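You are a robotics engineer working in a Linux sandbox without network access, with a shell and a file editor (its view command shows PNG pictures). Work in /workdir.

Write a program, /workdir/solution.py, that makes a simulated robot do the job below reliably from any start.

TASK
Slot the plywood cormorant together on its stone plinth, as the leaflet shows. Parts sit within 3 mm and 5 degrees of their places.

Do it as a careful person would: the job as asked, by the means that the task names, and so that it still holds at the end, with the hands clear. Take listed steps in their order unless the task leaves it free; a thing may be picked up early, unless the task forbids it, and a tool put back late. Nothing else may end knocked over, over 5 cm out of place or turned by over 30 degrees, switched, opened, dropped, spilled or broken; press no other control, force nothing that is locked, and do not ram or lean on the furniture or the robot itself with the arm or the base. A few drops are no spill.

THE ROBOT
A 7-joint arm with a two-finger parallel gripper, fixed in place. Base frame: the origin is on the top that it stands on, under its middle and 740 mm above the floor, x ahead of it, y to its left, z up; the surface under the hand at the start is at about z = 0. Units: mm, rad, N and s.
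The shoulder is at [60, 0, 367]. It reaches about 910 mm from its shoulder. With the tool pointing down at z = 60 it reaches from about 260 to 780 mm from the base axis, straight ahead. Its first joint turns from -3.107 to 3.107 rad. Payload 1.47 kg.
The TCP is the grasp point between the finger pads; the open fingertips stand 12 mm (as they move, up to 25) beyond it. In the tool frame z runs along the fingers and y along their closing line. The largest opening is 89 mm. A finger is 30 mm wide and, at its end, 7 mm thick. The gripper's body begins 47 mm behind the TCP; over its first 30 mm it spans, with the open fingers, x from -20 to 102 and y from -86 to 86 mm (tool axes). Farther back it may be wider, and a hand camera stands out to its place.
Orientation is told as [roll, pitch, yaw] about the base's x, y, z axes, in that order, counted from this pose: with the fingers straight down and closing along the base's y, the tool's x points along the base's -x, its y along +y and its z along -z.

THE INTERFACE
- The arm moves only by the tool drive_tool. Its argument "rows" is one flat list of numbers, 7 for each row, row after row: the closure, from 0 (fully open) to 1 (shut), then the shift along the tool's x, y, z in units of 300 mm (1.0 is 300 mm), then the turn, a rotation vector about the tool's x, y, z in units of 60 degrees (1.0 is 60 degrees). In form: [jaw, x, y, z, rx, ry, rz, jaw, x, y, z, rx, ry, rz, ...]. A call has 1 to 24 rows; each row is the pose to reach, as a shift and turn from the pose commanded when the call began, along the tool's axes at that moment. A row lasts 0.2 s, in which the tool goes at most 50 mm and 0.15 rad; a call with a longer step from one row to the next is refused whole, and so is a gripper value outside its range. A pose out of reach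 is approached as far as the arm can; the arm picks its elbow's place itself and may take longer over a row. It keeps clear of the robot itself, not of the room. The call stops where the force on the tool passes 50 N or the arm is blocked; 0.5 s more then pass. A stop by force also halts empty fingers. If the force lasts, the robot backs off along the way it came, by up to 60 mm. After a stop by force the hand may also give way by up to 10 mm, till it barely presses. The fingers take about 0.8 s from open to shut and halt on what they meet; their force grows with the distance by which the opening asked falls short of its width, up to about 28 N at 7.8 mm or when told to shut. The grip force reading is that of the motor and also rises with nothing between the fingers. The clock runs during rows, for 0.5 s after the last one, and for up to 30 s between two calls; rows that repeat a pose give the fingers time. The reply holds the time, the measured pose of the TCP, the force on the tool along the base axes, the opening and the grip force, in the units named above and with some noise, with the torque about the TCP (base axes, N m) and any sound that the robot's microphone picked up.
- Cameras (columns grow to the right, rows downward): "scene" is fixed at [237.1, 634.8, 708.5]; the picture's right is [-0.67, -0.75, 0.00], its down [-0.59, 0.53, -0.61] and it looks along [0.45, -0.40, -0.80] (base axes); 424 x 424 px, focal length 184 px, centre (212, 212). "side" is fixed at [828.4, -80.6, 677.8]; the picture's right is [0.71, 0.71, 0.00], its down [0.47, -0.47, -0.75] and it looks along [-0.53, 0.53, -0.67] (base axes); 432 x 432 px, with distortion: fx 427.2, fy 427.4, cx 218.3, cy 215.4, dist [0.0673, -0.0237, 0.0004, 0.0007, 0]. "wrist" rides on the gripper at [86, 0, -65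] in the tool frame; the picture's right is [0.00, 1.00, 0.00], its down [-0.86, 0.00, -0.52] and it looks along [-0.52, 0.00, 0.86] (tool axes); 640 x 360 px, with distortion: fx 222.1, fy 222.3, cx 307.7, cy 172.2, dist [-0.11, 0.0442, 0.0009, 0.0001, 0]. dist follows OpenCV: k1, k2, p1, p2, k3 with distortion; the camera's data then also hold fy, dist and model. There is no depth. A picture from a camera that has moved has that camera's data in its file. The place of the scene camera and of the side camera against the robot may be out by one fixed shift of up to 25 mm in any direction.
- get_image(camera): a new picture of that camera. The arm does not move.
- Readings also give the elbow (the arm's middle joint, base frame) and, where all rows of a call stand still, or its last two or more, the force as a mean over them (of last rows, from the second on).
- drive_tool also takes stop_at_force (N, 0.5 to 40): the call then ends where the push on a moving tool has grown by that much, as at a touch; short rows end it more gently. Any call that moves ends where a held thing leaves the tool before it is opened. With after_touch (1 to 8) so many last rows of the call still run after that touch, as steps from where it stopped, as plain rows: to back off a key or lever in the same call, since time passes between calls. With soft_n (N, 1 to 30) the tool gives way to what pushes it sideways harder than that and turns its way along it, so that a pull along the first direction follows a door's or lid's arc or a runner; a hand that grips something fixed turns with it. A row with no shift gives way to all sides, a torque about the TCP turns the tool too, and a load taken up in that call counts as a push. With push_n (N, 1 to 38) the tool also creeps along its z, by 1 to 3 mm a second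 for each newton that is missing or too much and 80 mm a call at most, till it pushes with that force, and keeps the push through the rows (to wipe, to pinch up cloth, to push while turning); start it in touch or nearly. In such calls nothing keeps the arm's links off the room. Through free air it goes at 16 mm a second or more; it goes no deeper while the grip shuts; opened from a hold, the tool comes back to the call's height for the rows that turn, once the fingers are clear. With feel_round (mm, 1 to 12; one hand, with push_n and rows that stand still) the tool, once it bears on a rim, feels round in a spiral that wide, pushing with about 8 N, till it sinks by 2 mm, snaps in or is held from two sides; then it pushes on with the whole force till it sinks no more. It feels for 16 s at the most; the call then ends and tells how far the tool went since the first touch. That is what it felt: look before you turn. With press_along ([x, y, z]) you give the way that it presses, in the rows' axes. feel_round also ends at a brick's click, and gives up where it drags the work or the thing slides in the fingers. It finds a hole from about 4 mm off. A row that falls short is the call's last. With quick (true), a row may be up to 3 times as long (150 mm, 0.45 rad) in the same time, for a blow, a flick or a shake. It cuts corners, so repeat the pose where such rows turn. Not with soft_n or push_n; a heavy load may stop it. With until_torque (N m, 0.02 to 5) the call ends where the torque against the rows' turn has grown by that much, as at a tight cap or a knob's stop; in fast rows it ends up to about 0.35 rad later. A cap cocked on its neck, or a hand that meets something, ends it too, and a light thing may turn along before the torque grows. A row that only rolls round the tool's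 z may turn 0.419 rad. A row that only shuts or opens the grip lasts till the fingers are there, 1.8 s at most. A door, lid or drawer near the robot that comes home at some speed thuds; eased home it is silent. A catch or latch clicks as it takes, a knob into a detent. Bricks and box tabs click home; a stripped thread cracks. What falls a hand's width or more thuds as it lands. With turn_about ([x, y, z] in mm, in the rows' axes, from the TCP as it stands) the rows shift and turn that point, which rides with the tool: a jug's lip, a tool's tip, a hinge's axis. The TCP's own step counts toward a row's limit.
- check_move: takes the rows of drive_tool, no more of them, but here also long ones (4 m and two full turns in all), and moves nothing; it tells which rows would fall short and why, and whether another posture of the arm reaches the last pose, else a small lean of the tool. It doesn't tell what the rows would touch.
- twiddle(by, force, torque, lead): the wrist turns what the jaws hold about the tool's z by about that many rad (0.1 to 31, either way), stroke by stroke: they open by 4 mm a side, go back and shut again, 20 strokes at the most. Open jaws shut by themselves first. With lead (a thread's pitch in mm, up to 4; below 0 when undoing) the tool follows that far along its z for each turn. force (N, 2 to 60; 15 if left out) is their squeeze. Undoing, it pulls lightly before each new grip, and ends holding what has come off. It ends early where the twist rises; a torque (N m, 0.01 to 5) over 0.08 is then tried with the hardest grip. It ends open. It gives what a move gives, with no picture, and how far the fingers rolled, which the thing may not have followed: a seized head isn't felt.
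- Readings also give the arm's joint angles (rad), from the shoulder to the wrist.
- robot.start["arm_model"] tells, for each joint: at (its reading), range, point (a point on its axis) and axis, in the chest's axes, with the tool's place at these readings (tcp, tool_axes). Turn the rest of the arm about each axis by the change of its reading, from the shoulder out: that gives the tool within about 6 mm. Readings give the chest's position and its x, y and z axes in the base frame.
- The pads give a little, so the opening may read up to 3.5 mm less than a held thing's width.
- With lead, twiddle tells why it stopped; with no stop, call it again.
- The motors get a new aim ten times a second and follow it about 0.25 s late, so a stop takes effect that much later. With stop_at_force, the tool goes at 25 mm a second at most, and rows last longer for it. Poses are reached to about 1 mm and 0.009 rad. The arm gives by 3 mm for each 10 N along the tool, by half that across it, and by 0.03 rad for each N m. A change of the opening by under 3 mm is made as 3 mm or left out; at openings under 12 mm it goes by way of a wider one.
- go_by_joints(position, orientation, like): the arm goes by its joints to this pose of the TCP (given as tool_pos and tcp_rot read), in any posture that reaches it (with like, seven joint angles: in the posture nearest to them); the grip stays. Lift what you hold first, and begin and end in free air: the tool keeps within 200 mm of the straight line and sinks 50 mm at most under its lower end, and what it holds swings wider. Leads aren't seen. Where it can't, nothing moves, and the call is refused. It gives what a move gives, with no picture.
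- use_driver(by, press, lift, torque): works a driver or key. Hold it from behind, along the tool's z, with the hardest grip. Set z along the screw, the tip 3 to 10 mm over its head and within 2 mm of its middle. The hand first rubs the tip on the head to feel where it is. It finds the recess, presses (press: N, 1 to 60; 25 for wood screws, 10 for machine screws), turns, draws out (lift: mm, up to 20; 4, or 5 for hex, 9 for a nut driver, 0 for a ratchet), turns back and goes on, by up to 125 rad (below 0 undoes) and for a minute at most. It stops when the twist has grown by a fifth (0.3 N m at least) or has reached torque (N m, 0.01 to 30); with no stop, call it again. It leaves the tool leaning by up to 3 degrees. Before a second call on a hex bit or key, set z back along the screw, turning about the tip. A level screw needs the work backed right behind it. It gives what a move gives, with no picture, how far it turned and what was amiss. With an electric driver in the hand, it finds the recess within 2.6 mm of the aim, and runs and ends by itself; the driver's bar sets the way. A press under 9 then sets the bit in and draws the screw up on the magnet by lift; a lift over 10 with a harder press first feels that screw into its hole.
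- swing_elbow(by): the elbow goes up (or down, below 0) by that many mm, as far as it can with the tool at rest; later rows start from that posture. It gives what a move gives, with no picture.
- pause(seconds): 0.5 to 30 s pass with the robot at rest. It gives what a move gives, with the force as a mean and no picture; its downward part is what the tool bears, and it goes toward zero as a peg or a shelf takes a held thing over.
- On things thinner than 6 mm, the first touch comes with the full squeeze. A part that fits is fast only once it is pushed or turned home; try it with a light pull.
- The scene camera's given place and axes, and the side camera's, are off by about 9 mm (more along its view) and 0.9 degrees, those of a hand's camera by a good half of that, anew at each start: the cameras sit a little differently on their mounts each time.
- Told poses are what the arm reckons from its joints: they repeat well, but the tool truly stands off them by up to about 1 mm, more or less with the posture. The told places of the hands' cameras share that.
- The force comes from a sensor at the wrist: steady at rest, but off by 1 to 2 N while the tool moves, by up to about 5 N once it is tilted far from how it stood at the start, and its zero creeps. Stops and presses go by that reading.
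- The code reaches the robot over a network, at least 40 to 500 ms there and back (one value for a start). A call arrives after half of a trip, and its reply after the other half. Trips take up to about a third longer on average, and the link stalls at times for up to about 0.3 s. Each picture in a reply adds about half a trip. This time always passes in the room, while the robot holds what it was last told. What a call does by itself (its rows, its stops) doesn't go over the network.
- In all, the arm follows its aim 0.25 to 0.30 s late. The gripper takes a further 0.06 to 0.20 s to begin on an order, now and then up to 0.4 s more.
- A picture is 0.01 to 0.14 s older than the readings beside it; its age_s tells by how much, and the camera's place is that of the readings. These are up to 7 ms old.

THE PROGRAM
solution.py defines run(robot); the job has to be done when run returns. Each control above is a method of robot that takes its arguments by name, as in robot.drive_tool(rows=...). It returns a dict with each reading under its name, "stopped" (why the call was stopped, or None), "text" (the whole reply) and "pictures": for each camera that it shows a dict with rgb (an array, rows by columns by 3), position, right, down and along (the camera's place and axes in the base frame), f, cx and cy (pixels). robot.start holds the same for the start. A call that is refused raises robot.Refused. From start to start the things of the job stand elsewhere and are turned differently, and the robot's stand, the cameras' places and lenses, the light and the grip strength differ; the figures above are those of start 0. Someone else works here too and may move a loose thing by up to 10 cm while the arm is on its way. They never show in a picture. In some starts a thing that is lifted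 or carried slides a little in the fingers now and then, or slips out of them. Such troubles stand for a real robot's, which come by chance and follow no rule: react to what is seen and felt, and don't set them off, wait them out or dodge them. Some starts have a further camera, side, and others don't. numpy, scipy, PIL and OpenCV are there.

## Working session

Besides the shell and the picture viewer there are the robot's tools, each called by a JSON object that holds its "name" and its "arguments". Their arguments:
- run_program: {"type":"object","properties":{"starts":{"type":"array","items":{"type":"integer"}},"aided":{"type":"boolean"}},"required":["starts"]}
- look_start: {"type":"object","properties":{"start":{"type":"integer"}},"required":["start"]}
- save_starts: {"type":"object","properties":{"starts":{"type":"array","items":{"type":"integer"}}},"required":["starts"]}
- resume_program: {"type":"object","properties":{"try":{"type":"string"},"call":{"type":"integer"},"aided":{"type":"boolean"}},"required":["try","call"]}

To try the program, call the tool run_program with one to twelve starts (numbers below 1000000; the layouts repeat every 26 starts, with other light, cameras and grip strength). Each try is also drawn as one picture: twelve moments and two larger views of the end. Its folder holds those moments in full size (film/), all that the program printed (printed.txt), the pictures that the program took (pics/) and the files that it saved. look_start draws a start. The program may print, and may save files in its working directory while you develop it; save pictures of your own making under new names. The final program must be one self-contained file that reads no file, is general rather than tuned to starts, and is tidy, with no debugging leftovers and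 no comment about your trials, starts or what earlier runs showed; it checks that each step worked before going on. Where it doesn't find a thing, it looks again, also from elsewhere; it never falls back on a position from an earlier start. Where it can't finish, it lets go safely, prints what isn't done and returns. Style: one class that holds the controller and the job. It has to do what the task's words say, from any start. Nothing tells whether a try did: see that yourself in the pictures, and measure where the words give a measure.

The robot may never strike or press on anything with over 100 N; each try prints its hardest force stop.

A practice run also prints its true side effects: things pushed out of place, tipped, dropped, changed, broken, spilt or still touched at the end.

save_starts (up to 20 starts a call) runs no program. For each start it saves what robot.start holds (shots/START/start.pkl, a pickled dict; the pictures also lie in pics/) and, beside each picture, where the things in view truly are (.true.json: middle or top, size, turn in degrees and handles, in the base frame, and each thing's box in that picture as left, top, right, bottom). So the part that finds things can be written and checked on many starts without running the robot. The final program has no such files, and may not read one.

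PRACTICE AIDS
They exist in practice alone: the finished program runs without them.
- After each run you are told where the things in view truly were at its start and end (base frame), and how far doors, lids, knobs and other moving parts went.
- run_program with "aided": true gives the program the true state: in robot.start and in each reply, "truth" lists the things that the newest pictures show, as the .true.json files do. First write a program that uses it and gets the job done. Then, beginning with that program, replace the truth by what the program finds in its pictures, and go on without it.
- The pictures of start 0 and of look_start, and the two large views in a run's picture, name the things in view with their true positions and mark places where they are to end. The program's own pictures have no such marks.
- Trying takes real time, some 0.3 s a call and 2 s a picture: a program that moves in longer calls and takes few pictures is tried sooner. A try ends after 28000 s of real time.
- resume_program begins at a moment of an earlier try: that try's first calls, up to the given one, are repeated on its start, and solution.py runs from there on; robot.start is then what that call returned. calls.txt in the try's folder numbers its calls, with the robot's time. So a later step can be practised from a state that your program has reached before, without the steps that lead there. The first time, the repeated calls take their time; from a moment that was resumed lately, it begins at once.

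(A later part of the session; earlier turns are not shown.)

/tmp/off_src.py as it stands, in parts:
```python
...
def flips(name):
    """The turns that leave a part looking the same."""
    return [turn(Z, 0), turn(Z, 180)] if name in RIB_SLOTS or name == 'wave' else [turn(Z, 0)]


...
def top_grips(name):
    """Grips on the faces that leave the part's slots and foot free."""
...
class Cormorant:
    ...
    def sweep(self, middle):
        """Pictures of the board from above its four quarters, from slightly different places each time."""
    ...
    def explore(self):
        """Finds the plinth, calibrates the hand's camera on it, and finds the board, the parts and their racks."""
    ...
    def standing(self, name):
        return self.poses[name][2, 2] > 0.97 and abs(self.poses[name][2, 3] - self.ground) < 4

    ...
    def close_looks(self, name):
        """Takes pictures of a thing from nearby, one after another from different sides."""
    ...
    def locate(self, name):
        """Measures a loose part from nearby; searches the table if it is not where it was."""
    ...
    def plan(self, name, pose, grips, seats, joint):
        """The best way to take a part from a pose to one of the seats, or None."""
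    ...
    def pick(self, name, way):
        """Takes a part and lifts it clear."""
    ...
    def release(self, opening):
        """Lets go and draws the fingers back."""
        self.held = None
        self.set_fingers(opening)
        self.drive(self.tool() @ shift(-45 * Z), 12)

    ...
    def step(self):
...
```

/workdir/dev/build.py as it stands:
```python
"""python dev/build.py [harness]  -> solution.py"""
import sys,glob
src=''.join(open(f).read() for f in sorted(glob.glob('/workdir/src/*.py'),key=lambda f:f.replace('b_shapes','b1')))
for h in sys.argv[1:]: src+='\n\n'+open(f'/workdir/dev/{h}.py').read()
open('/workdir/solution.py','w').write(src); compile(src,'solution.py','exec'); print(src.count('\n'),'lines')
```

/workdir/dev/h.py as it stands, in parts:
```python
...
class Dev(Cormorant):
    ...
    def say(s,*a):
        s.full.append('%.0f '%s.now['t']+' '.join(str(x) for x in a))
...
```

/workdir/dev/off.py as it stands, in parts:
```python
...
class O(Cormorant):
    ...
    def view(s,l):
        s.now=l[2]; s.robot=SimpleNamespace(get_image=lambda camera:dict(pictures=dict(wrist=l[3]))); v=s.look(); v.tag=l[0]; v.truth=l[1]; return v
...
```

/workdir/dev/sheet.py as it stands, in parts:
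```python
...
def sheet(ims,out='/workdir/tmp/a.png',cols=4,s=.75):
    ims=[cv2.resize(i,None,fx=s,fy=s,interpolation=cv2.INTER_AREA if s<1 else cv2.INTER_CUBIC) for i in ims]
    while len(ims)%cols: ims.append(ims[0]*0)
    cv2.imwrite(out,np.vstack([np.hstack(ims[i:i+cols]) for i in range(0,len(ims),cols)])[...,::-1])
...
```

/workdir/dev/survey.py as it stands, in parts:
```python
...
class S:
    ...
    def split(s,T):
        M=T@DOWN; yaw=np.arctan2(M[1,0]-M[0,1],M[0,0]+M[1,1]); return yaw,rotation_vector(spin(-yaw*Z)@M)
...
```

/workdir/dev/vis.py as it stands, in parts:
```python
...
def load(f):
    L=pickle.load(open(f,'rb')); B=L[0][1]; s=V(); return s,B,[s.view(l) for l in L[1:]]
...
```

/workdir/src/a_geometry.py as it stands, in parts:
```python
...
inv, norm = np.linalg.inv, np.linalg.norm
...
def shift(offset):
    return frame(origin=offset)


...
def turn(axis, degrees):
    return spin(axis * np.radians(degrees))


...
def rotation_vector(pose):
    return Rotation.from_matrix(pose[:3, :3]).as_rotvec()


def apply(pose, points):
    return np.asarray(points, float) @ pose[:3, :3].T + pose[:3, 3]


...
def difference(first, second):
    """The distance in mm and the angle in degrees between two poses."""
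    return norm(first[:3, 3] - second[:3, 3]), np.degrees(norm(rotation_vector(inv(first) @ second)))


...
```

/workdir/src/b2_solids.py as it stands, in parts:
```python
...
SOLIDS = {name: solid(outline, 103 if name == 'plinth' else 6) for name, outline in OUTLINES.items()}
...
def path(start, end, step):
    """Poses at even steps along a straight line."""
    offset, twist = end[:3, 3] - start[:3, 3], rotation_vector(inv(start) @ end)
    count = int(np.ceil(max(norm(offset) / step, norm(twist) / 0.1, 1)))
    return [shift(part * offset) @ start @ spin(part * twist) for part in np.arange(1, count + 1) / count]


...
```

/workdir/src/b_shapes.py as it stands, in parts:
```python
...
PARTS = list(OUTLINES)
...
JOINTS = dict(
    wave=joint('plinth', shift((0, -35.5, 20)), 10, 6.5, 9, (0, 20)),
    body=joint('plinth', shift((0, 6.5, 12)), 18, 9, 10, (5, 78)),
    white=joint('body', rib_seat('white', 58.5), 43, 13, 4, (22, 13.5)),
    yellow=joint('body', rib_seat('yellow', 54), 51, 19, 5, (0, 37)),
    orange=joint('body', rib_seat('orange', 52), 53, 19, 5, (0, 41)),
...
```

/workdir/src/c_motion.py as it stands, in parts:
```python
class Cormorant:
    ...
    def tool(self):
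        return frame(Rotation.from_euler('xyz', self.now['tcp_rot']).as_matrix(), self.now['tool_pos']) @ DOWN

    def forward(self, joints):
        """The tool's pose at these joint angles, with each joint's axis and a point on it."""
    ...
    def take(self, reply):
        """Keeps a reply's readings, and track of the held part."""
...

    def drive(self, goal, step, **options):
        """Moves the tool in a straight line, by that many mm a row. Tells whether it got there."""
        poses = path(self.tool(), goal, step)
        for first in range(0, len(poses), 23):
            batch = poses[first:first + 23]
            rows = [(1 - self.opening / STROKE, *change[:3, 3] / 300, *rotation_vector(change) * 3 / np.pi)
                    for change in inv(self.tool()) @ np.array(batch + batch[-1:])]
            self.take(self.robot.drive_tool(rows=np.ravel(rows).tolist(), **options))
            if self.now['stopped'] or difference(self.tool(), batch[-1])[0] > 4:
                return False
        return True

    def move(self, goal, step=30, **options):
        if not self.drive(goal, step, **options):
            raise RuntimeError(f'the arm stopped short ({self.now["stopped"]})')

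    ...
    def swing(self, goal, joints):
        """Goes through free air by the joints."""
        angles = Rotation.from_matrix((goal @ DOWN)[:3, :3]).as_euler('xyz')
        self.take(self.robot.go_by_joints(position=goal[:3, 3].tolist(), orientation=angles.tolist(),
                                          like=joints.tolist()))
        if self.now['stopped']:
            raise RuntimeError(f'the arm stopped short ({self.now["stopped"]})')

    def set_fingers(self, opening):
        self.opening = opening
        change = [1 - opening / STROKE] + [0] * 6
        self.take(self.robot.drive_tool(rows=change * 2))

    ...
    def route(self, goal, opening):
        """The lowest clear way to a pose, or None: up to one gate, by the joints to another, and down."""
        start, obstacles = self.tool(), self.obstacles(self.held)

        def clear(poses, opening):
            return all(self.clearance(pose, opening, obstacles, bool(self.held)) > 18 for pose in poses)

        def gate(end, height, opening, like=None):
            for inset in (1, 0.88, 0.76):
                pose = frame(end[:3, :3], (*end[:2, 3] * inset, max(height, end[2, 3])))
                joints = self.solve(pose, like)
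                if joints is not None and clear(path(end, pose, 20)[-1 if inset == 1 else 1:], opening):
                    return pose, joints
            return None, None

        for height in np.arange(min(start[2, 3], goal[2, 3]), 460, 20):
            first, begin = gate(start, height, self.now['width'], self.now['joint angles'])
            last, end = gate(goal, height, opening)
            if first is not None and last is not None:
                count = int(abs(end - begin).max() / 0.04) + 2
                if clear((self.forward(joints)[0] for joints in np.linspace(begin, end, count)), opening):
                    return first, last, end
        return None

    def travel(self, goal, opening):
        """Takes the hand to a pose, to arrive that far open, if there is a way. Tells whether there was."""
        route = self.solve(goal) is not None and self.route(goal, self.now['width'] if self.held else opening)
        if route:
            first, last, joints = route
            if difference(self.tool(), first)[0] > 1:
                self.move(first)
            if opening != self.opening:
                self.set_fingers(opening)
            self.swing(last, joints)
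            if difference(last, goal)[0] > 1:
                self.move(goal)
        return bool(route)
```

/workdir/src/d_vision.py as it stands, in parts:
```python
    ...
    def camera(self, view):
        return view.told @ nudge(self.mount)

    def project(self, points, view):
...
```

```bash
cd /workdir && python - <<'E'
import re
p='src/c_motion.py'; s=open(p).read()
s=s.replace('''    def drive(self, goal, step, **options):
        """Moves the tool in a straight line, by that many mm a row. Tells whether it got there."""
        poses = path(self.tool(), goal, step)
''','''    def drive(self, goal, step, via=(), **options):
        """Moves the tool in straight lines, by that many mm a row. Tells whether it got there."""
        corners = [self.tool(), *via, goal]
        poses = [pose for start, end in zip(corners, corners[1:]) for pose in path(start, end, step)]
''')
s=s.replace('''                count = int(abs(end - begin).max() / 0.04) + 2
                if clear((self.forward(joints)[0] for joints in np.linspace(begin, end, count)), opening):
                    return first, last, end
''','''                count = int(abs(end - begin).max() / 0.04) + 2
                between = [self.forward(joints)[0] for joints in np.linspace(begin, end, count)]
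                if clear(between, opening):
                    return first, between, last, end
''')
s=s.replace('''        if route:
            first, last, joints = route
            if difference(self.tool(), first)[0] > 1:
                self.move(first)
            if opening != self.opening:
                self.set_fingers(opening)
            self.swing(last, joints)
            if difference(last, goal)[0] > 1:
                self.move(goal)
        return bool(route)''','''        if not route:
            return False
        first, between, last, joints = route
        if self.held:
            self.move(goal, 22, via=[first, *between[5:-3:5], last])
            return True
        if difference(self.tool(), first)[0] > 1:
            self.move(first)
        if opening != self.opening:
            self.set_fingers(opening)
        self.swing(last, joints)
        if difference(last, goal)[0] > 1:
            self.move(goal)
        return True''')
open(p,'w').write(s)
E
cat > dev/collect.py <<'E'
class Collect(Dev):
    dropping=None
    def true(s,n):
        z=np.diff(SOLIDS[n].box,axis=0)[0]
        return [t for t in s.truth if 'size' in t and 'centre' in t and abs(t['size'][0]-z[0])<1.6 and abs(t['size'][2]-z[2])<.9]
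    def seat(s,n):
        b=JOINTS[n].base
        return (s.poses[b] if b=='plinth' or b in s.built else s.seat(b))@JOINTS[n].seat
    def drive(s,goal,step,via=(),**k):
        if s.dropping is None or not s.held or not len(via): return super().drive(goal,step,via=via,**k)
        c=[s.tool(),*via,goal]; P=[p for a,b in zip(c,c[1:]) for p in path(a,b,step)]
        P=[P[0]]*0+P; i=int(np.clip(s.dropping*len(P),0,len(P)-1))
        if i>15: super().drive(P[i-12],step,via=P[:i-12]); P=P[i-11:]; i=11
        P=[s.tool()] if s.dropping<0 else P[:i+3]
        rows=[(1 if j<i else .8,*d[:3,3]/300,*rotation_vector(d)*3/np.pi) for j,d in enumerate(inv(s.tool())@np.array(P+P[-1:]*2))]
        n,s.held=s.held,None; s.opening=17; s.take(s.robot.drive_tool(rows=np.ravel(rows).tolist())); del s.poses[n]
        s.say('DROP',n,'%.2f'%s.dropping,s.tool()[:3,3]); raise RuntimeError('dropped')
    def build(s):
        rng=np.random.default_rng(int(abs(sum(s.now['joint angles']))*1e4+s.now['pictures']['wrist']['rgb'].sum())); s.explore()
        k=rng.choice([0,0,1,2,2,2,3,5,8]); print('k',k)
        for _ in range(k+3):
            if len(s.built)<k:
                try: s.step()
                except RuntimeError as e: print(e)
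        for n in PARTS[k:]:
            try:
                if n not in s.poses or not s.standing(n): continue
                s.headroom=0; s.locate(n); seats=[s.seat(n)@f for f in flips(n)]
                w=s.plan(n,s.poses[n],top_grips(n),seats,JOINTS[n])
                s.pick(n,w); s.dropping=rng.uniform(-.2,1.15)
                s.travel(shift((JOINTS[n].entry+20)*Z)@seats[w.index]@s.grip,0)
            except Exception as e:
                if str(e)!='dropped': print(n,e)
                if s.held: s.held=None; s.set_fingers(20); s.poses.pop(n,None)
            d,s.dropping=s.dropping,None
            if n in s.poses: continue
            try:
                at=s.tool()[:3,3]; s.release(20); s.headroom=150; s.tag='sweep_'+n; ts={}
                for v in s.sweep(s.board):
                    s.truth=s.log[v.n][1]
                    for t in s.true(n): ts[tuple(t['centre'])]=t
                ts=[t for t in ts.values() if not any(o[:4]==n[:4] and norm(apply(p,SOLIDS[o].box.mean(0))-t['centre'])<6 for o,p in s.poses.items())]
                if not ts: print(n,'unseen'); continue
                t=ts[0]; print(n,'%.2f'%d,np.round(t['centre']-at*(1,1,0)),t['tilt'],end=' | ')
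                s.poses[n]=shift(t['centre'])@turn(Z,t['yaw'])@turn(X,90)@shift(-SOLIDS[n].box.mean(0)); s.headroom=60; s.tag='close_'+n
                list(s.close_looks(n))
            except Exception as e: print(n,'look',e)
def run(robot):
    j=Collect(robot)
    try: j.build()
    except Exception: traceback.print_exc()
    finally: open('full.txt','w').write('\n'.join(j.full)+'\n'); pickle.dump(j.log,open('log.pkl','wb'))
E
python dev/build.py h collect; nproc; free -g
```

```text
1239 lines
2
               total        used        free      shared  buff/cache   available
Mem:               3           0           3           0           0           3
Swap:              0           0           0
```

{"name": "run_program", "arguments": {"starts": [2,3,5,6,8,9,11,12,14,15], "aided": true}}

```text
start 2: the program ran to its end; ended at 584 s after 324 calls; force stops 0; side effects: bird rib orange on the floor; picture: runs/016_start2/film.png
truly, at the start (base frame, mm): cormorant body section middle [265.0, 465.0, 95.0], turned 90.0 degrees; plywood rib middle [490.0, 175.0, 31.0], turned 90.0 degrees; plywood rib middle [415.0, 175.0, 37.0], turned 90.0 degrees; plywood rib middle [415.0, 70.0, 40.0], turned 90.0 degrees; plywood rib middle [340.0, 175.0, 38.0], turned 90.0 degrees; plywood rib middle [490.0, 70.0, 33.0], turned 90.0 degrees; tail fan middle [340.0, 70.0, 38.0], turned 90.0 degrees; plywood wing middle [415.0, 602.0, 58.0], turned 90.0 degrees; plywood wing middle [340.0, 612.0, 58.0], turned 90.0 degrees; plywood wave middle [490.0, 610.0, 30.0], turned 90.0 degrees; cormorant leaflet middle [20.0, 475.0, 133.0], turned 79.0 degrees; sculpture board middle [380.0, 370.0, 12.0], turned 90.0 degrees; stone plinth middle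 [416.0, 370.0, 27.0], turned 90.0 degrees
truly, at the end (base frame, mm): cormorant body section middle [410.0, 374.0, 107.0], turned 90.0 degrees; plywood rib middle [410.0, 308.0, 104.0], turned 180.0 degrees; plywood rib middle [415.0, 175.0, 37.0], turned 90.0 degrees; plywood rib middle [768.0, 55.0, -737.0], turned 110.0 degrees; plywood rib middle [362.0, 239.0, 15.0], turned -164.0 degrees; plywood rib middle [473.0, 64.0, 24.0], turned 91.0 degrees; tail fan middle [377.0, 186.0, 26.0], turned 53.0 degrees; plywood wing middle [437.0, 543.0, 58.0], turned 90.0 degrees; plywood wing middle [393.0, 650.0, 45.0], turned -92.0 degrees; plywood wave middle [452.0, 370.0, 50.0], turned 90.0 degrees; stone plinth middle [417.0, 370.0, 27.0], turned 90.0 degrees; sculpture board middle [380.0, 370.0, 12.0], turned 90.0 degrees; cormorant leaflet middle [20.0, 475.0, 133.0], turned 79.0 degrees
k 2
white -0.16 [-18.  21.  24.] 116 | yellow 0.42 [-24. -53.  21.] 86 | orange 0.62 [ 335. -232. -737.] 90 | red -0.17 [-1. -1. 37.] 0 | brown 0.96 [ -4.  -1. 104.] 0 | tail 0.59 [-30. -26.  26.] 95 | wing1 0.55 [ -1. 204.  45.] 148 | wing2 0.36 [-6. 40. 58.] 0 |

start 3: the program ran to its end; ended at 672 s after 322 calls; force stops 1, the hardest at 50 N; side effects: bird keel is still touched; picture: runs/016_start3/film.png
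truly, at the start (base frame, mm): cormorant body section middle [235.0, 265.0, 95.0], turned -180.0 degrees; plywood rib middle [525.0, 490.0, 31.0], turned 180.0 degrees; plywood rib middle [525.0, 415.0, 37.0], turned 180.0 degrees; plywood rib middle [630.0, 415.0, 40.0], turned 180.0 degrees; plywood rib middle [525.0, 340.0, 38.0], turned 180.0 degrees; plywood rib middle [630.0, 490.0, 33.0], turned -180.0 degrees; tail fan middle [630.0, 340.0, 38.0], turned 180.0 degrees; plywood wing middle [98.0, 415.0, 58.0], turned 180.0 degrees; plywood wing middle [88.0, 340.0, 58.0], turned 180.0 degrees; plywood wave middle [90.0, 490.0, 30.0], turned -180.0 degrees; cormorant leaflet middle [372.0, 26.0, 133.0], turned -170.0 degrees; sculpture board middle [330.0, 380.0, 12.0], turned 180.0 degrees
truly, at the end (base frame, mm): cormorant body section middle [349.0, 353.0, 109.0], turned -167.0 degrees; plywood rib middle [508.0, 475.0, 22.0], turned -64.0 degrees; plywood rib middle [550.0, 559.0, 3.0], turned -108.0 degrees; plywood rib middle [422.0, 372.0, 45.0], turned 76.0 degrees; plywood rib middle [541.0, 338.0, 38.0], turned 179.0 degrees; plywood rib middle [69.0, 444.0, 21.0], turned -152.0 degrees; tail fan middle [603.0, 358.0, 22.0], turned -140.0 degrees; plywood wing middle [285.0, 350.0, 88.0], turned -163.0 degrees; plywood wing middle [305.0, 433.0, 58.0], turned -179.0 degrees; plywood wave middle [349.0, 393.0, 50.0], turned -167.0 degrees; stone plinth middle [357.0, 359.0, 27.0], turned -167.0 degrees; sculpture board middle [354.0, 379.0, 12.0], turned 180.0 degrees; cormorant leaflet middle [372.0, 26.0, 133.0], turned -170.0 degrees
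k 1
body 1.00 [ -6.   0. 109.] 5 | white 1.14 [-227.   -9.   35.] 52 | yellow the arm stopped short (the force on the tool passed its limit at 50 N (the readings are from after the stop); the commanded pose is now the measured one)
231 MOVED stone plinth [330.0, 416.0, 27.0] [413.0, 414.0, 27.0] 180.0 -178.0
231 MOVED sculpture board [330.0, 380.0, 12.0] [354.0, 379.0, 12.0] 180.0 180.0
orange 0.62 [ 56. -10.  71.] 121 | 381 MOVED stone plinth [413.0, 415.0, 27.0] [396.0, 405.0, 27.0] -178.0 176.0
red 0.86 [101. 152.   3.] 90 | brown 1.06 [32. 66. 22.] 114 | tail 0.45 [ 33. -29.  22.] 78 | 542 MOVED stone plinth [396.0, 405.0, 27.0] [393.0, 406.0, 27.0] 176.0 176.0
wing1 0.67 [-62.  18.  88.] 0 | 598 MOVED stone plinth [393.0, 406.0, 27.0] [390.0, 398.0, 27.0] 176.0 -179.0
602 MOVED stone plinth [390.0, 398.0, 27.0] [387.0, 376.0, 27.0] -179.0 -168.0
609 MOVED stone plinth [387.0, 376.0, 27.0] [359.0, 371.0, 27.0] -168.0 -173.0
wing2 0.63 [-73. -64.  88.] 10 | 666 MOVED stone plinth [359.0, 371.0, 27.0] [357.0, 359.0, 27.0] -173.0 -167.0

start 5: the program ran to its end; ended at 591 s after 337 calls; force stops 0; side effects: bird rib red on the floor; picture: runs/016_start5/film.png
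truly, at the start (base frame, mm): cormorant body section middle [315.0, 414.0, 95.0], turned 90.0 degrees; plywood rib middle [540.0, 125.0, 31.0], turned 90.0 degrees; plywood rib middle [465.0, 125.0, 37.0], turned 90.0 degrees; plywood rib middle [465.0, 20.0, 40.0], turned 90.0 degrees; plywood rib middle [390.0, 125.0, 38.0], turned 90.0 degrees; plywood rib middle [540.0, 20.0, 33.0], turned 90.0 degrees; tail fan middle [390.0, 20.0, 38.0], turned 90.0 degrees; plywood wing middle [465.0, 552.0, 58.0], turned 90.0 degrees; plywood wing middle [390.0, 562.0, 58.0], turned 90.0 degrees; plywood wave middle [540.0, 560.0, 30.0], turned 90.0 degrees; stone plinth middle [467.0, 320.0, 27.0], turned 90.0 degrees; sculpture board middle [430.0, 320.0, 12.0], turned 90.0 degrees; cormorant leaflet middle [147.0, 379.0, 133.0], turned 86.0 degrees
truly, at the end (base frame, mm): cormorant body section middle [460.0, 324.0, 107.0], turned 90.0 degrees; plywood rib middle [530.0, 146.0, 42.0], turned 104.0 degrees; plywood rib middle [1484.0, 99.0, -737.0], turned -79.0 degrees; plywood rib middle [460.0, 312.0, 104.0], turned -180.0 degrees; plywood rib middle [336.0, 321.0, 15.0], turned -139.0 degrees; plywood rib middle [460.0, 365.0, 104.0], turned 180.0 degrees; tail fan middle [426.0, 147.0, 21.0], turned 35.0 degrees; plywood wing middle [486.0, 499.0, 58.0], turned 90.0 degrees; plywood wing middle [341.0, 562.0, 21.0], turned 89.0 degrees; plywood wave middle [502.0, 320.0, 50.0], turned 90.0 degrees; stone plinth middle [467.0, 320.0, 27.0], turned 90.0 degrees; sculpture board middle [430.0, 320.0, 12.0], turned 90.0 degrees; cormorant leaflet middle [147.0, 379.0, 133.0], turned 86.0 degrees
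k 3
yellow 0.95 [-125.  -15.   15.] 90 | orange 1.15 [ -4.   2. 124.] 10 | red 0.75 [1020. -166. -737.] 90 | brown 0.29 [  8. -16.  42.] 0 | tail 0.54 [-28. -12.  21.] 85 | wing1 0.27 [-59.  30.  21.] 98 | wing2 0.40 [-7. 51. 58.] 0 |

start 6: the program ran to its end; ended at 656 s after 336 calls; force stops 0; side effects: none; picture: runs/016_start6/film.png
truly, at the start (base frame, mm): cormorant body section middle [265.0, 464.0, 95.0], turned 90.0 degrees; plywood rib middle [490.0, 175.0, 31.0], turned 90.0 degrees; plywood rib middle [415.0, 175.0, 37.0], turned 90.0 degrees; plywood rib middle [415.0, 70.0, 40.0], turned 90.0 degrees; plywood rib middle [340.0, 175.0, 38.0], turned 90.0 degrees; plywood rib middle [490.0, 70.0, 33.0], turned 90.0 degrees; tail fan middle [340.0, 70.0, 38.0], turned 90.0 degrees; plywood wing middle [415.0, 602.0, 58.0], turned 90.0 degrees; plywood wing middle [340.0, 612.0, 58.0], turned 90.0 degrees; plywood wave middle [490.0, 610.0, 30.0], turned 90.0 degrees; stone plinth middle [417.0, 370.0, 27.0], turned 90.0 degrees
truly, at the end (base frame, mm): cormorant body section middle [412.0, 374.0, 107.0], turned 90.0 degrees; plywood rib middle [412.0, 308.0, 104.0], turned -180.0 degrees; plywood rib middle [412.0, 335.0, 104.0], turned 180.0 degrees; plywood rib middle [412.0, 362.0, 104.0], turned 180.0 degrees; plywood rib middle [412.0, 389.0, 104.0], turned 180.0 degrees; plywood rib middle [412.0, 415.0, 104.0], turned 180.0 degrees; tail fan middle [340.0, 70.0, 38.0], turned 90.0 degrees; plywood wing middle [432.0, 352.0, 141.0], turned 90.0 degrees; plywood wing middle [342.0, 273.0, 35.0], turned 101.0 degrees; plywood wave middle [452.0, 370.0, 50.0], turned 90.0 degrees; stone plinth middle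 [416.0, 370.0, 27.0], turned 90.0 degrees; sculpture board middle [380.0, 370.0, 12.0], turned 90.0 degrees; cormorant leaflet middle [36.0, 455.0, 133.0], turned 88.0 degrees
k 8
the orange part slipped out of the fingers
the red part slipped out of the fingers
wing1 0.83 [-49. -70.  35.] 64 | wing2 0.99 [  5.   9. 141.] 3 |

start 8: the program ran to its end; ended at 480 s after 286 calls; force stops 0; side effects: bird keel is still touched; picture: runs/016_start8/film.png
truly, at the start (base frame, mm): cormorant body section middle [265.0, 414.0, 95.0], turned 90.0 degrees; plywood rib middle [490.0, 125.0, 31.0], turned 90.0 degrees; plywood rib middle [415.0, 125.0, 37.0], turned 90.0 degrees; plywood rib middle [415.0, 20.0, 40.0], turned 90.0 degrees; plywood rib middle [340.0, 125.0, 38.0], turned 90.0 degrees; plywood rib middle [490.0, 20.0, 33.0], turned 90.0 degrees; tail fan middle [340.0, 20.0, 38.0], turned 90.0 degrees; plywood wing middle [415.0, 552.0, 58.0], turned 90.0 degrees; plywood wing middle [340.0, 562.0, 58.0], turned 90.0 degrees; plywood wave middle [490.0, 560.0, 30.0], turned 90.0 degrees
truly, at the end (base frame, mm): cormorant body section middle [410.0, 327.0, 108.0], turned 90.0 degrees; plywood rib middle [490.0, 125.0, 31.0], turned 90.0 degrees; plywood rib middle [410.0, 261.0, 120.0], turned 180.0 degrees; plywood rib middle [441.0, 171.0, 40.0], turned 138.0 degrees; plywood rib middle [369.0, 125.0, 22.0], turned 90.0 degrees; plywood rib middle [487.0, 204.0, 15.0], turned 104.0 degrees; tail fan middle [369.0, -14.0, 22.0], turned 31.0 degrees; plywood wing middle [415.0, 552.0, 58.0], turned 90.0 degrees; plywood wing middle [332.0, 297.0, 32.0], turned 92.0 degrees; plywood wave middle [452.0, 320.0, 50.0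], turned 90.0 degrees; stone plinth middle [417.0, 320.0, 27.0], turned 90.0 degrees; sculpture board middle [380.0, 320.0, 12.0], turned 90.0 degrees; cormorant leaflet middle [73.0, 364.0, 133.0], turned 107.0 degrees
k 1
body 0.95 [  2.   9. 113.] 7 | white 0.58 [-32. -46.  15.] 90 | yellow -0.07 [30. -0. 22.] 105 | orange 0.55 [  3. -32.  40.] 0 | red 0.93 [ -0.  -4. 153.] 15 | brown 'NoneType' object has no attribute 'grip'
tail 0.07 [ 25. -44.  22.] 97 | wing1 1.03 [-60.  -4.  32.] 112 | wing2 the arm stopped short (None)

start 9: the program ran to its end; ended at 600 s after 346 calls; force stops 0; side effects: none; picture: runs/016_start9/film.png
truly, at the start (base frame, mm): cormorant body section middle [315.0, 464.0, 95.0], turned 90.0 degrees; plywood rib middle [540.0, 175.0, 31.0], turned 90.0 degrees; plywood rib middle [465.0, 175.0, 37.0], turned 90.0 degrees; plywood rib middle [465.0, 70.0, 40.0], turned 90.0 degrees; plywood rib middle [390.0, 175.0, 38.0], turned 90.0 degrees; plywood rib middle [540.0, 70.0, 33.0], turned 90.0 degrees; tail fan middle [390.0, 70.0, 38.0], turned 90.0 degrees; plywood wing middle [465.0, 602.0, 58.0], turned 90.0 degrees; plywood wing middle [390.0, 612.0, 58.0], turned 90.0 degrees; plywood wave middle [540.0, 610.0, 30.0], turned 90.0 degrees; cormorant leaflet middle [129.0, 378.0, 133.0], turned 95.0 degrees; sculpture board middle [430.0, 370.0, 12.0], turned 90.0 degrees; stone plinth middle [467.0, 370.0, 27.0], turned 90.0 degrees
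truly, at the end (base frame, mm): cormorant body section middle [460.0, 374.0, 107.0], turned 90.0 degrees; plywood rib middle [497.0, 216.0, 15.0], turned 76.0 degrees; plywood rib middle [460.0, 335.0, 104.0], turned -178.0 degrees; plywood rib middle [460.0, 362.0, 104.0], turned -178.0 degrees; plywood rib middle [360.0, 174.0, 21.0], turned 91.0 degrees; plywood rib middle [460.0, 416.0, 104.0], turned -179.0 degrees; tail fan middle [443.0, 124.0, 23.0], turned 111.0 degrees; plywood wing middle [432.0, 527.0, 15.0], turned 43.0 degrees; plywood wing middle [272.0, 416.0, 16.0], turned 20.0 degrees; plywood wave middle [502.0, 370.0, 50.0], turned 90.0 degrees; stone plinth middle [467.0, 370.0, 27.0], turned 90.0 degrees; sculpture board middle [430.0, 370.0, 12.0], turned 90.0 degrees; cormorant leaflet middle [128.0, 378.0, 133.0], turned 95.0 degrees
k 3
the wave part does not sit in its place
yellow -0.03 [-32.  -1.  21.] 104 | orange 1.03 [  4.   0. 124.] 10 | red 0.97 [ -1.   1. 104.] 0 | brown 0.43 [-13. -22.  15.] 90 | tail 0.26 [  9. -18.  23.] 75 | wing1 0.76 [-170.   72.   16.] 85 | wing2 0.53 [-71. 104.  15.] 90 |

start 11: the program ran to its end; ended at 620 s after 338 calls; force stops 0; side effects: none; picture: runs/016_start11/film.png
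truly, at the start (base frame, mm): cormorant body section middle [285.0, 215.0, 95.0], turned -180.0 degrees; plywood rib middle [575.0, 440.0, 31.0], turned 180.0 degrees; plywood rib middle [575.0, 365.0, 37.0], turned 180.0 degrees; plywood rib middle [680.0, 365.0, 40.0], turned 180.0 degrees; plywood rib middle [575.0, 290.0, 38.0], turned 180.0 degrees; plywood rib middle [680.0, 440.0, 33.0], turned -180.0 degrees; tail fan middle [680.0, 290.0, 38.0], turned 180.0 degrees; plywood wing middle [148.0, 365.0, 58.0], turned 180.0 degrees; plywood wing middle [138.0, 290.0, 58.0], turned 180.0 degrees; plywood wave middle [140.0, 440.0, 30.0], turned -180.0 degrees; stone plinth middle [380.0, 366.0, 27.0], turned 180.0 degrees; sculpture board middle [380.0, 330.0, 12.0], turned 180.0 degrees
truly, at the end (base frame, mm): cormorant body section middle [299.0, 309.0, 43.0], turned -171.0 degrees; plywood rib middle [544.0, 419.0, 26.0], turned -95.0 degrees; plywood rib middle [473.0, 369.0, 67.0], turned -120.0 degrees; plywood rib middle [526.0, 455.0, 22.0], turned 63.0 degrees; plywood rib middle [518.0, 299.0, 21.0], turned -160.0 degrees; plywood rib middle [516.0, 369.0, 15.0], turned -85.0 degrees; tail fan middle [571.0, 397.0, 34.0], turned -124.0 degrees; plywood wing middle [152.0, 372.0, 69.0], turned -179.0 degrees; plywood wing middle [391.0, 438.0, 35.0], turned 175.0 degrees; plywood wave middle [140.0, 440.0, 30.0], turned -180.0 degrees; stone plinth middle [380.0, 367.0, 27.0], turned 180.0 degrees; sculpture board middle [380.0, 330.0, 12.0], turned -180.0 degrees; cormorant leaflet middle [429.0, -11.0, 133.0], turned -165.0 degrees
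k 0
wave -0.08 [ 1.  0. 30.] 0 | body 0.29 [-24.  36.  61.] 58 | white 0.46 [104. -52.  33.] 166 | yellow 0.33 [ 31. -10.  38.] 0 | orange 0.49 [10. 50. 30.] 55 | red 0.63 [19. -0. 67.] 0 | brown 0.22 [ -4. -11.  26.] 77 | tail 0.67 [55. 40. 34.] 71 | wing1 -0.17 [ 0. -2. 69.] 0 | wing2 0.94 [-14.  59.  35.] 119 |

start 12: the program ran to its end; ended at 548 s after 332 calls; force stops 0; side effects: bird rib white on the floor; picture: runs/016_start12/film.png
truly, at the start (base frame, mm): cormorant body section middle [265.0, 464.0, 95.0], turned 90.0 degrees; plywood rib middle [490.0, 175.0, 31.0], turned 90.0 degrees; plywood rib middle [415.0, 175.0, 37.0], turned 90.0 degrees; plywood rib middle [415.0, 70.0, 40.0], turned 90.0 degrees; plywood rib middle [340.0, 175.0, 38.0], turned 90.0 degrees; plywood rib middle [490.0, 70.0, 33.0], turned 90.0 degrees; tail fan middle [340.0, 70.0, 38.0], turned 90.0 degrees; plywood wing middle [415.0, 602.0, 58.0], turned 90.0 degrees; plywood wing middle [340.0, 612.0, 58.0], turned 90.0 degrees; plywood wave middle [490.0, 610.0, 30.0], turned 90.0 degrees; cormorant leaflet middle [21.0, 455.0, 133.0], turned 86.0 degrees; sculpture board middle [380.0, 370.0, 12.0], turned 90.0 degrees; stone plinth middle [417.0, 370.0, 27.0], turned 90.0 degrees
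truly, at the end (base frame, mm): cormorant body section middle [340.0, 468.0, 26.0], turned 97.0 degrees; plywood rib middle [414.0, 237.0, 15.0], turned -177.0 degrees; plywood rib middle [466.0, 229.0, 24.0], turned -44.0 degrees; plywood rib middle [446.0, 197.0, 22.0], turned 58.0 degrees; plywood rib middle [402.0, 319.0, 68.0], turned 152.0 degrees; plywood rib middle [1452.0, 336.0, -737.0], turned -65.0 degrees; tail fan middle [409.0, 277.0, 68.0], turned 180.0 degrees; plywood wing middle [375.0, 601.0, 31.0], turned 88.0 degrees; plywood wing middle [458.0, 507.0, 32.0], turned 105.0 degrees; plywood wave middle [522.0, 564.0, 15.0], turned 89.0 degrees; stone plinth middle [417.0, 370.0, 27.0], turned 90.0 degrees; sculpture board middle [380.0, 370.0, 12.0], turned 90.0 degrees; cormorant leaflet middle [21.0, 455.0, 133.0], turned 86.0 degrees
k 0
wave 0.26 [20. 38. 15.] 90 | body 0.23 [38. 27. 24.] 94 | white 0.24 [ 940.  153. -737.] 90 | yellow 0.66 [ -6. -28.  68.] 0 | orange 0.42 [  3. -16.  22.] 80 | red 0.73 [ 49. -81.  24.] 110 | brown 0.81 [  5. -71.  15.] 90 | tail 0.94 [-1. -1. 68.] 0 | wing1 0.45 [ 25. 161.  58.] 6 | wing2 0.05 [-54.  22.  31.] 96 |

start 14: the program ran to its end; ended at 728 s after 340 calls; force stops 0; side effects: none; picture: runs/016_start14/film.png
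truly, at the start (base frame, mm): cormorant body section middle [285.0, 215.0, 95.0], turned -180.0 degrees; plywood rib middle [575.0, 440.0, 31.0], turned 180.0 degrees; plywood rib middle [575.0, 365.0, 37.0], turned 180.0 degrees; plywood rib middle [680.0, 365.0, 40.0], turned 180.0 degrees; plywood rib middle [575.0, 290.0, 38.0], turned 180.0 degrees; plywood rib middle [680.0, 440.0, 33.0], turned -180.0 degrees; tail fan middle [680.0, 290.0, 38.0], turned 180.0 degrees; plywood wing middle [148.0, 365.0, 58.0], turned 180.0 degrees; plywood wing middle [138.0, 290.0, 58.0], turned 180.0 degrees; plywood wave middle [140.0, 440.0, 30.0], turned -180.0 degrees; cormorant leaflet middle [427.0, -6.0, 133.0], turned -164.0 degrees; sculpture board middle [380.0, 330.0, 12.0], turned 180.0 degrees; stone plinth middle [380.0, 366.0, 27.0], turned 180.0 degrees
truly, at the end (base frame, mm): cormorant body section middle [317.0, 339.0, 45.0], turned 179.0 degrees; plywood rib middle [511.0, 409.0, 21.0], turned -47.0 degrees; plywood rib middle [518.0, 399.0, 15.0], turned 115.0 degrees; plywood rib middle [604.0, 400.0, 40.0], turned -148.0 degrees; plywood rib middle [536.0, 314.0, 38.0], turned -163.0 degrees; plywood rib middle [594.0, 473.0, 18.0], turned 171.0 degrees; tail fan middle [472.0, 364.0, 68.0], turned -90.0 degrees; plywood wing middle [374.0, 415.0, 45.0], turned 179.0 degrees; plywood wing middle [275.0, 367.0, 92.0], turned -180.0 degrees; plywood wave middle [203.0, 418.0, 22.0], turned -180.0 degrees; stone plinth middle [380.0, 367.0, 27.0], turned -180.0 degrees; sculpture board middle [380.0, 330.0, 12.0], turned -180.0 degrees; cormorant leaflet middle [427.0, -6.0, 133.0], turned -164.0 degrees
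k 0
wave 0.26 [-44. -20.  22.] 114 | body 0.36 [-22.  43.  45.] 90 | white 0.31 [71.  1. 31.] 145 | yellow 0.21 [ 25. -15.  38.] 0 | orange 0.37 [33. -5. 40.] 0 | red 0.59 [61. 29. 15.] 90 | brown 0.33 [-19.   2.  21.] 90 | tail 0.95 [-1.  3. 68.] 0 | wing1 0.84 [-33.  71.  45.] 90 | wing2 0.59 [-49.  -9.  92.] 8 |

start 15: the program ran to its end; ended at 567 s after 344 calls; force stops 0; side effects: none; picture: runs/016_start15/film.png
truly, at the start (base frame, mm): cormorant body section middle [354.0, -50.0, 95.0], turned 135.0 degrees; plywood rib middle [718.0, -95.0, 31.0], turned 135.0 degrees; plywood rib middle [665.0, -148.0, 37.0], turned 135.0 degrees; plywood rib middle [739.0, -222.0, 40.0], turned 135.0 degrees; plywood rib middle [612.0, -201.0, 38.0], turned 135.0 degrees; plywood rib middle [792.0, -169.0, 33.0], turned 135.0 degrees; tail fan middle [686.0, -275.0, 38.0], turned 135.0 degrees; plywood wing middle [363.0, 154.0, 58.0], turned 135.0 degrees; plywood wing middle [303.0, 108.0, 58.0], turned 135.0 degrees; plywood wave middle [410.0, 212.0, 30.0], turned 135.0 degrees; cormorant leaflet middle [282.0, -235.0, 133.0], turned 136.0 degrees; stone plinth middle [528.0, -9.0, 27.0], turned 135.0 degrees; sculpture board middle [502.0, -35.0, 12.0], turned 135.0 degrees
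truly, at the end (base frame, mm): cormorant body section middle [520.0, -10.0, 107.0], turned 135.0 degrees; plywood rib middle [737.0, -71.0, 15.0], turned 130.0 degrees; plywood rib middle [769.0, -186.0, 22.0], turned 142.0 degrees; plywood rib middle [713.0, -200.0, 26.0], turned 136.0 degrees; plywood rib middle [357.0, -130.0, 10.0], turned 15.0 degrees; plywood rib middle [786.0, -164.0, 33.0], turned 135.0 degrees; tail fan middle [682.0, -261.0, 26.0], turned -176.0 degrees; plywood wing middle [332.0, 122.0, 26.0], turned 135.0 degrees; plywood wing middle [305.0, 110.0, 32.0], turned 148.0 degrees; plywood wave middle [553.0, 16.0, 50.0], turned 135.0 degrees; stone plinth middle [528.0, -9.0, 27.0], turned 135.0 degrees; sculpture board middle [502.0, -35.0, 12.0], turned 135.0 degrees; cormorant leaflet middle [282.0, -235.0, 133.0], turned 136.0 degrees
k 2
white -0.14 [ 14. -13.  33.] 0 | yellow 0.87 [-153. -129.   10.] 97 | orange 0.20 [  9. -21.  40.] 0 | red 0.53 [ 167. -107.   22.] 75 | brown 0.08 [31. 22. 15.] 90 | tail 0.26 [ 12. -59.  26.] 90 | wing1 -0.14 [-33. -22.  44.] 62 | wing2 0.21 [10. 32. 26.] 90 |
```

```bash
cd /workdir && grep -h -B6 "slipped" runs/016_start6/full.txt | grep -v " fit " | cut -c1-140; cat dev/sheet.py; cat > dev/data.py <<'E'
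from off import *
import os
def cases():
    out=[]
    for f in sorted(glob.glob('/workdir/runs/016_*/log.pkl')):
        L=pickle.load(open(f,'rb')); st=f.split('/')[-2][9:]
        if st=='3': continue
        pickle.dump([l for l in L if l[0]=='explore'],open(f'/workdir/data/ex_{st}.pkl','wb'))
        for n in PARTS:
            sw=[l for l in L if l[0]=='sweep_'+n]; cl=[l for l in L if l[0]=='close_'+n]
            if len(cl)>1: pickle.dump((st,n,sw,cl),open(f'/workdir/data/c_{st}_{n}.pkl','wb')); out.append((st,n))
    return out
if __name__=='__main__':
    os.makedirs('/workdir/data',exist_ok=True); c=cases(); print(len(c))
E
cd dev && python data.py; df -h /workdir | tail -1
```

```text
276 located orange [-0.2  0.9 -0.1] tilt 0
276 plan orange cost 4.6 rise 14.3 [  0.   -0.   65.7   0.   -0.  180. ] cpu 0.7
281    swing dq 0.78 t 1.8 err 0.04 [0.3 0.3]
286 stopped stopped in row 7: the held thing left the tool; the commanded pose is now the me
288 SETBACK the orange part slipped out of the fingers
--
376 located red [ 0.3 -0.6 -0.1] tilt 0
376 plan red cost 5.1 rise 15.6 [-0.   0.  59.7  0.  -0.   0. ] cpu 0.7
383    swing dq 2.33 t 3.6 err 0.02 [0.9 0.1]
388 stopped stopped in row 6: the held thing left the tool; the commanded pose is now the me
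390 SETBACK the red part slipped out of the fingers
import pickle,numpy as np,cv2,sys
def sheet(ims,out='/workdir/tmp/a.png',cols=4,s=.75):
    ims=[cv2.resize(i,None,fx=s,fy=s,interpolation=cv2.INTER_AREA if s<1 else cv2.INTER_CUBIC) for i in ims]
    while len(ims)%cols: ims.append(ims[0]*0)
    cv2.imwrite(out,np.vstack([np.hstack(ims[i:i+cols]) for i in range(0,len(ims),cols)])[...,::-1])
def label(im,t):
    im=np.ascontiguousarray(im).copy(); cv2.putText(im,t,(4,20),0,.7,(255,0,255),2); return im
if __name__=='__main__':
    L=pickle.load(open(f'/workdir/runs/{sys.argv[1]}/log.pkl','rb'))
    sheet([label(l[3]['rgb'],l[0]) for l in L if l[3] is not None and (len(sys.argv)<3 or l[0] in sys.argv[2:])])
64
/dev/vda        252G  4.1G   78G   5% /
```

```bash
cd /workdir/dev && cat > d1.py <<'E'
from off import *
def load(f):
    st,n,sw,cl=pickle.load(open(f,'rb')); s=O(); s.__dict__.update(cl[0][4]); s.poses=dict(s.poses)
    c=apply(s.poses[n],SOLIDS[n].box.mean(0)); z=np.diff(SOLIDS[n].box,axis=0)[0]
    ts=[t for l in cl for t in l[1] if 'size' in t and 'centre' in t and abs(t['size'][0]-z[0])<1.6 and abs(t['size'][2]-z[2])<.9]
    t=min(ts,key=lambda t:norm(t['centre']-c))
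    return s,st,n,[s.view(l) for l in sw],[s.view(l) for l in cl],t
def crop(s,v,c,r=60,size=200,im=None):
    p=s.project(np.array(c,float),v); k=size/2/(r*v.lens[0,0]/norm(s.camera(v)[:3,3]-c))
    M=np.array([[k,0,size/2-k*p[0]],[0,k,size/2-k*p[1]]])
    return cv2.warpAffine((v.rgb**.8*255).astype(np.uint8) if im is None else im,M,(size,size),flags=cv2.INTER_CUBIC),M
FILES=sorted(glob.glob('/workdir/data/c_*.pkl'))
if __name__=='__main__':
    ims=[]
    for f in FILES:
        s,st,n,sw,cl,t=load(f); im=crop(s,cl[0],t['centre'],max(t['size'])*.9)[0]; cv2.putText(im,f'{st} {n} {t["tilt"]}',(2,14),0,.5,(255,0,255),1); ims.append(im)
    sheet(ims,cols=8,s=1)
E
python d1.py
```

```text
(no output)
```

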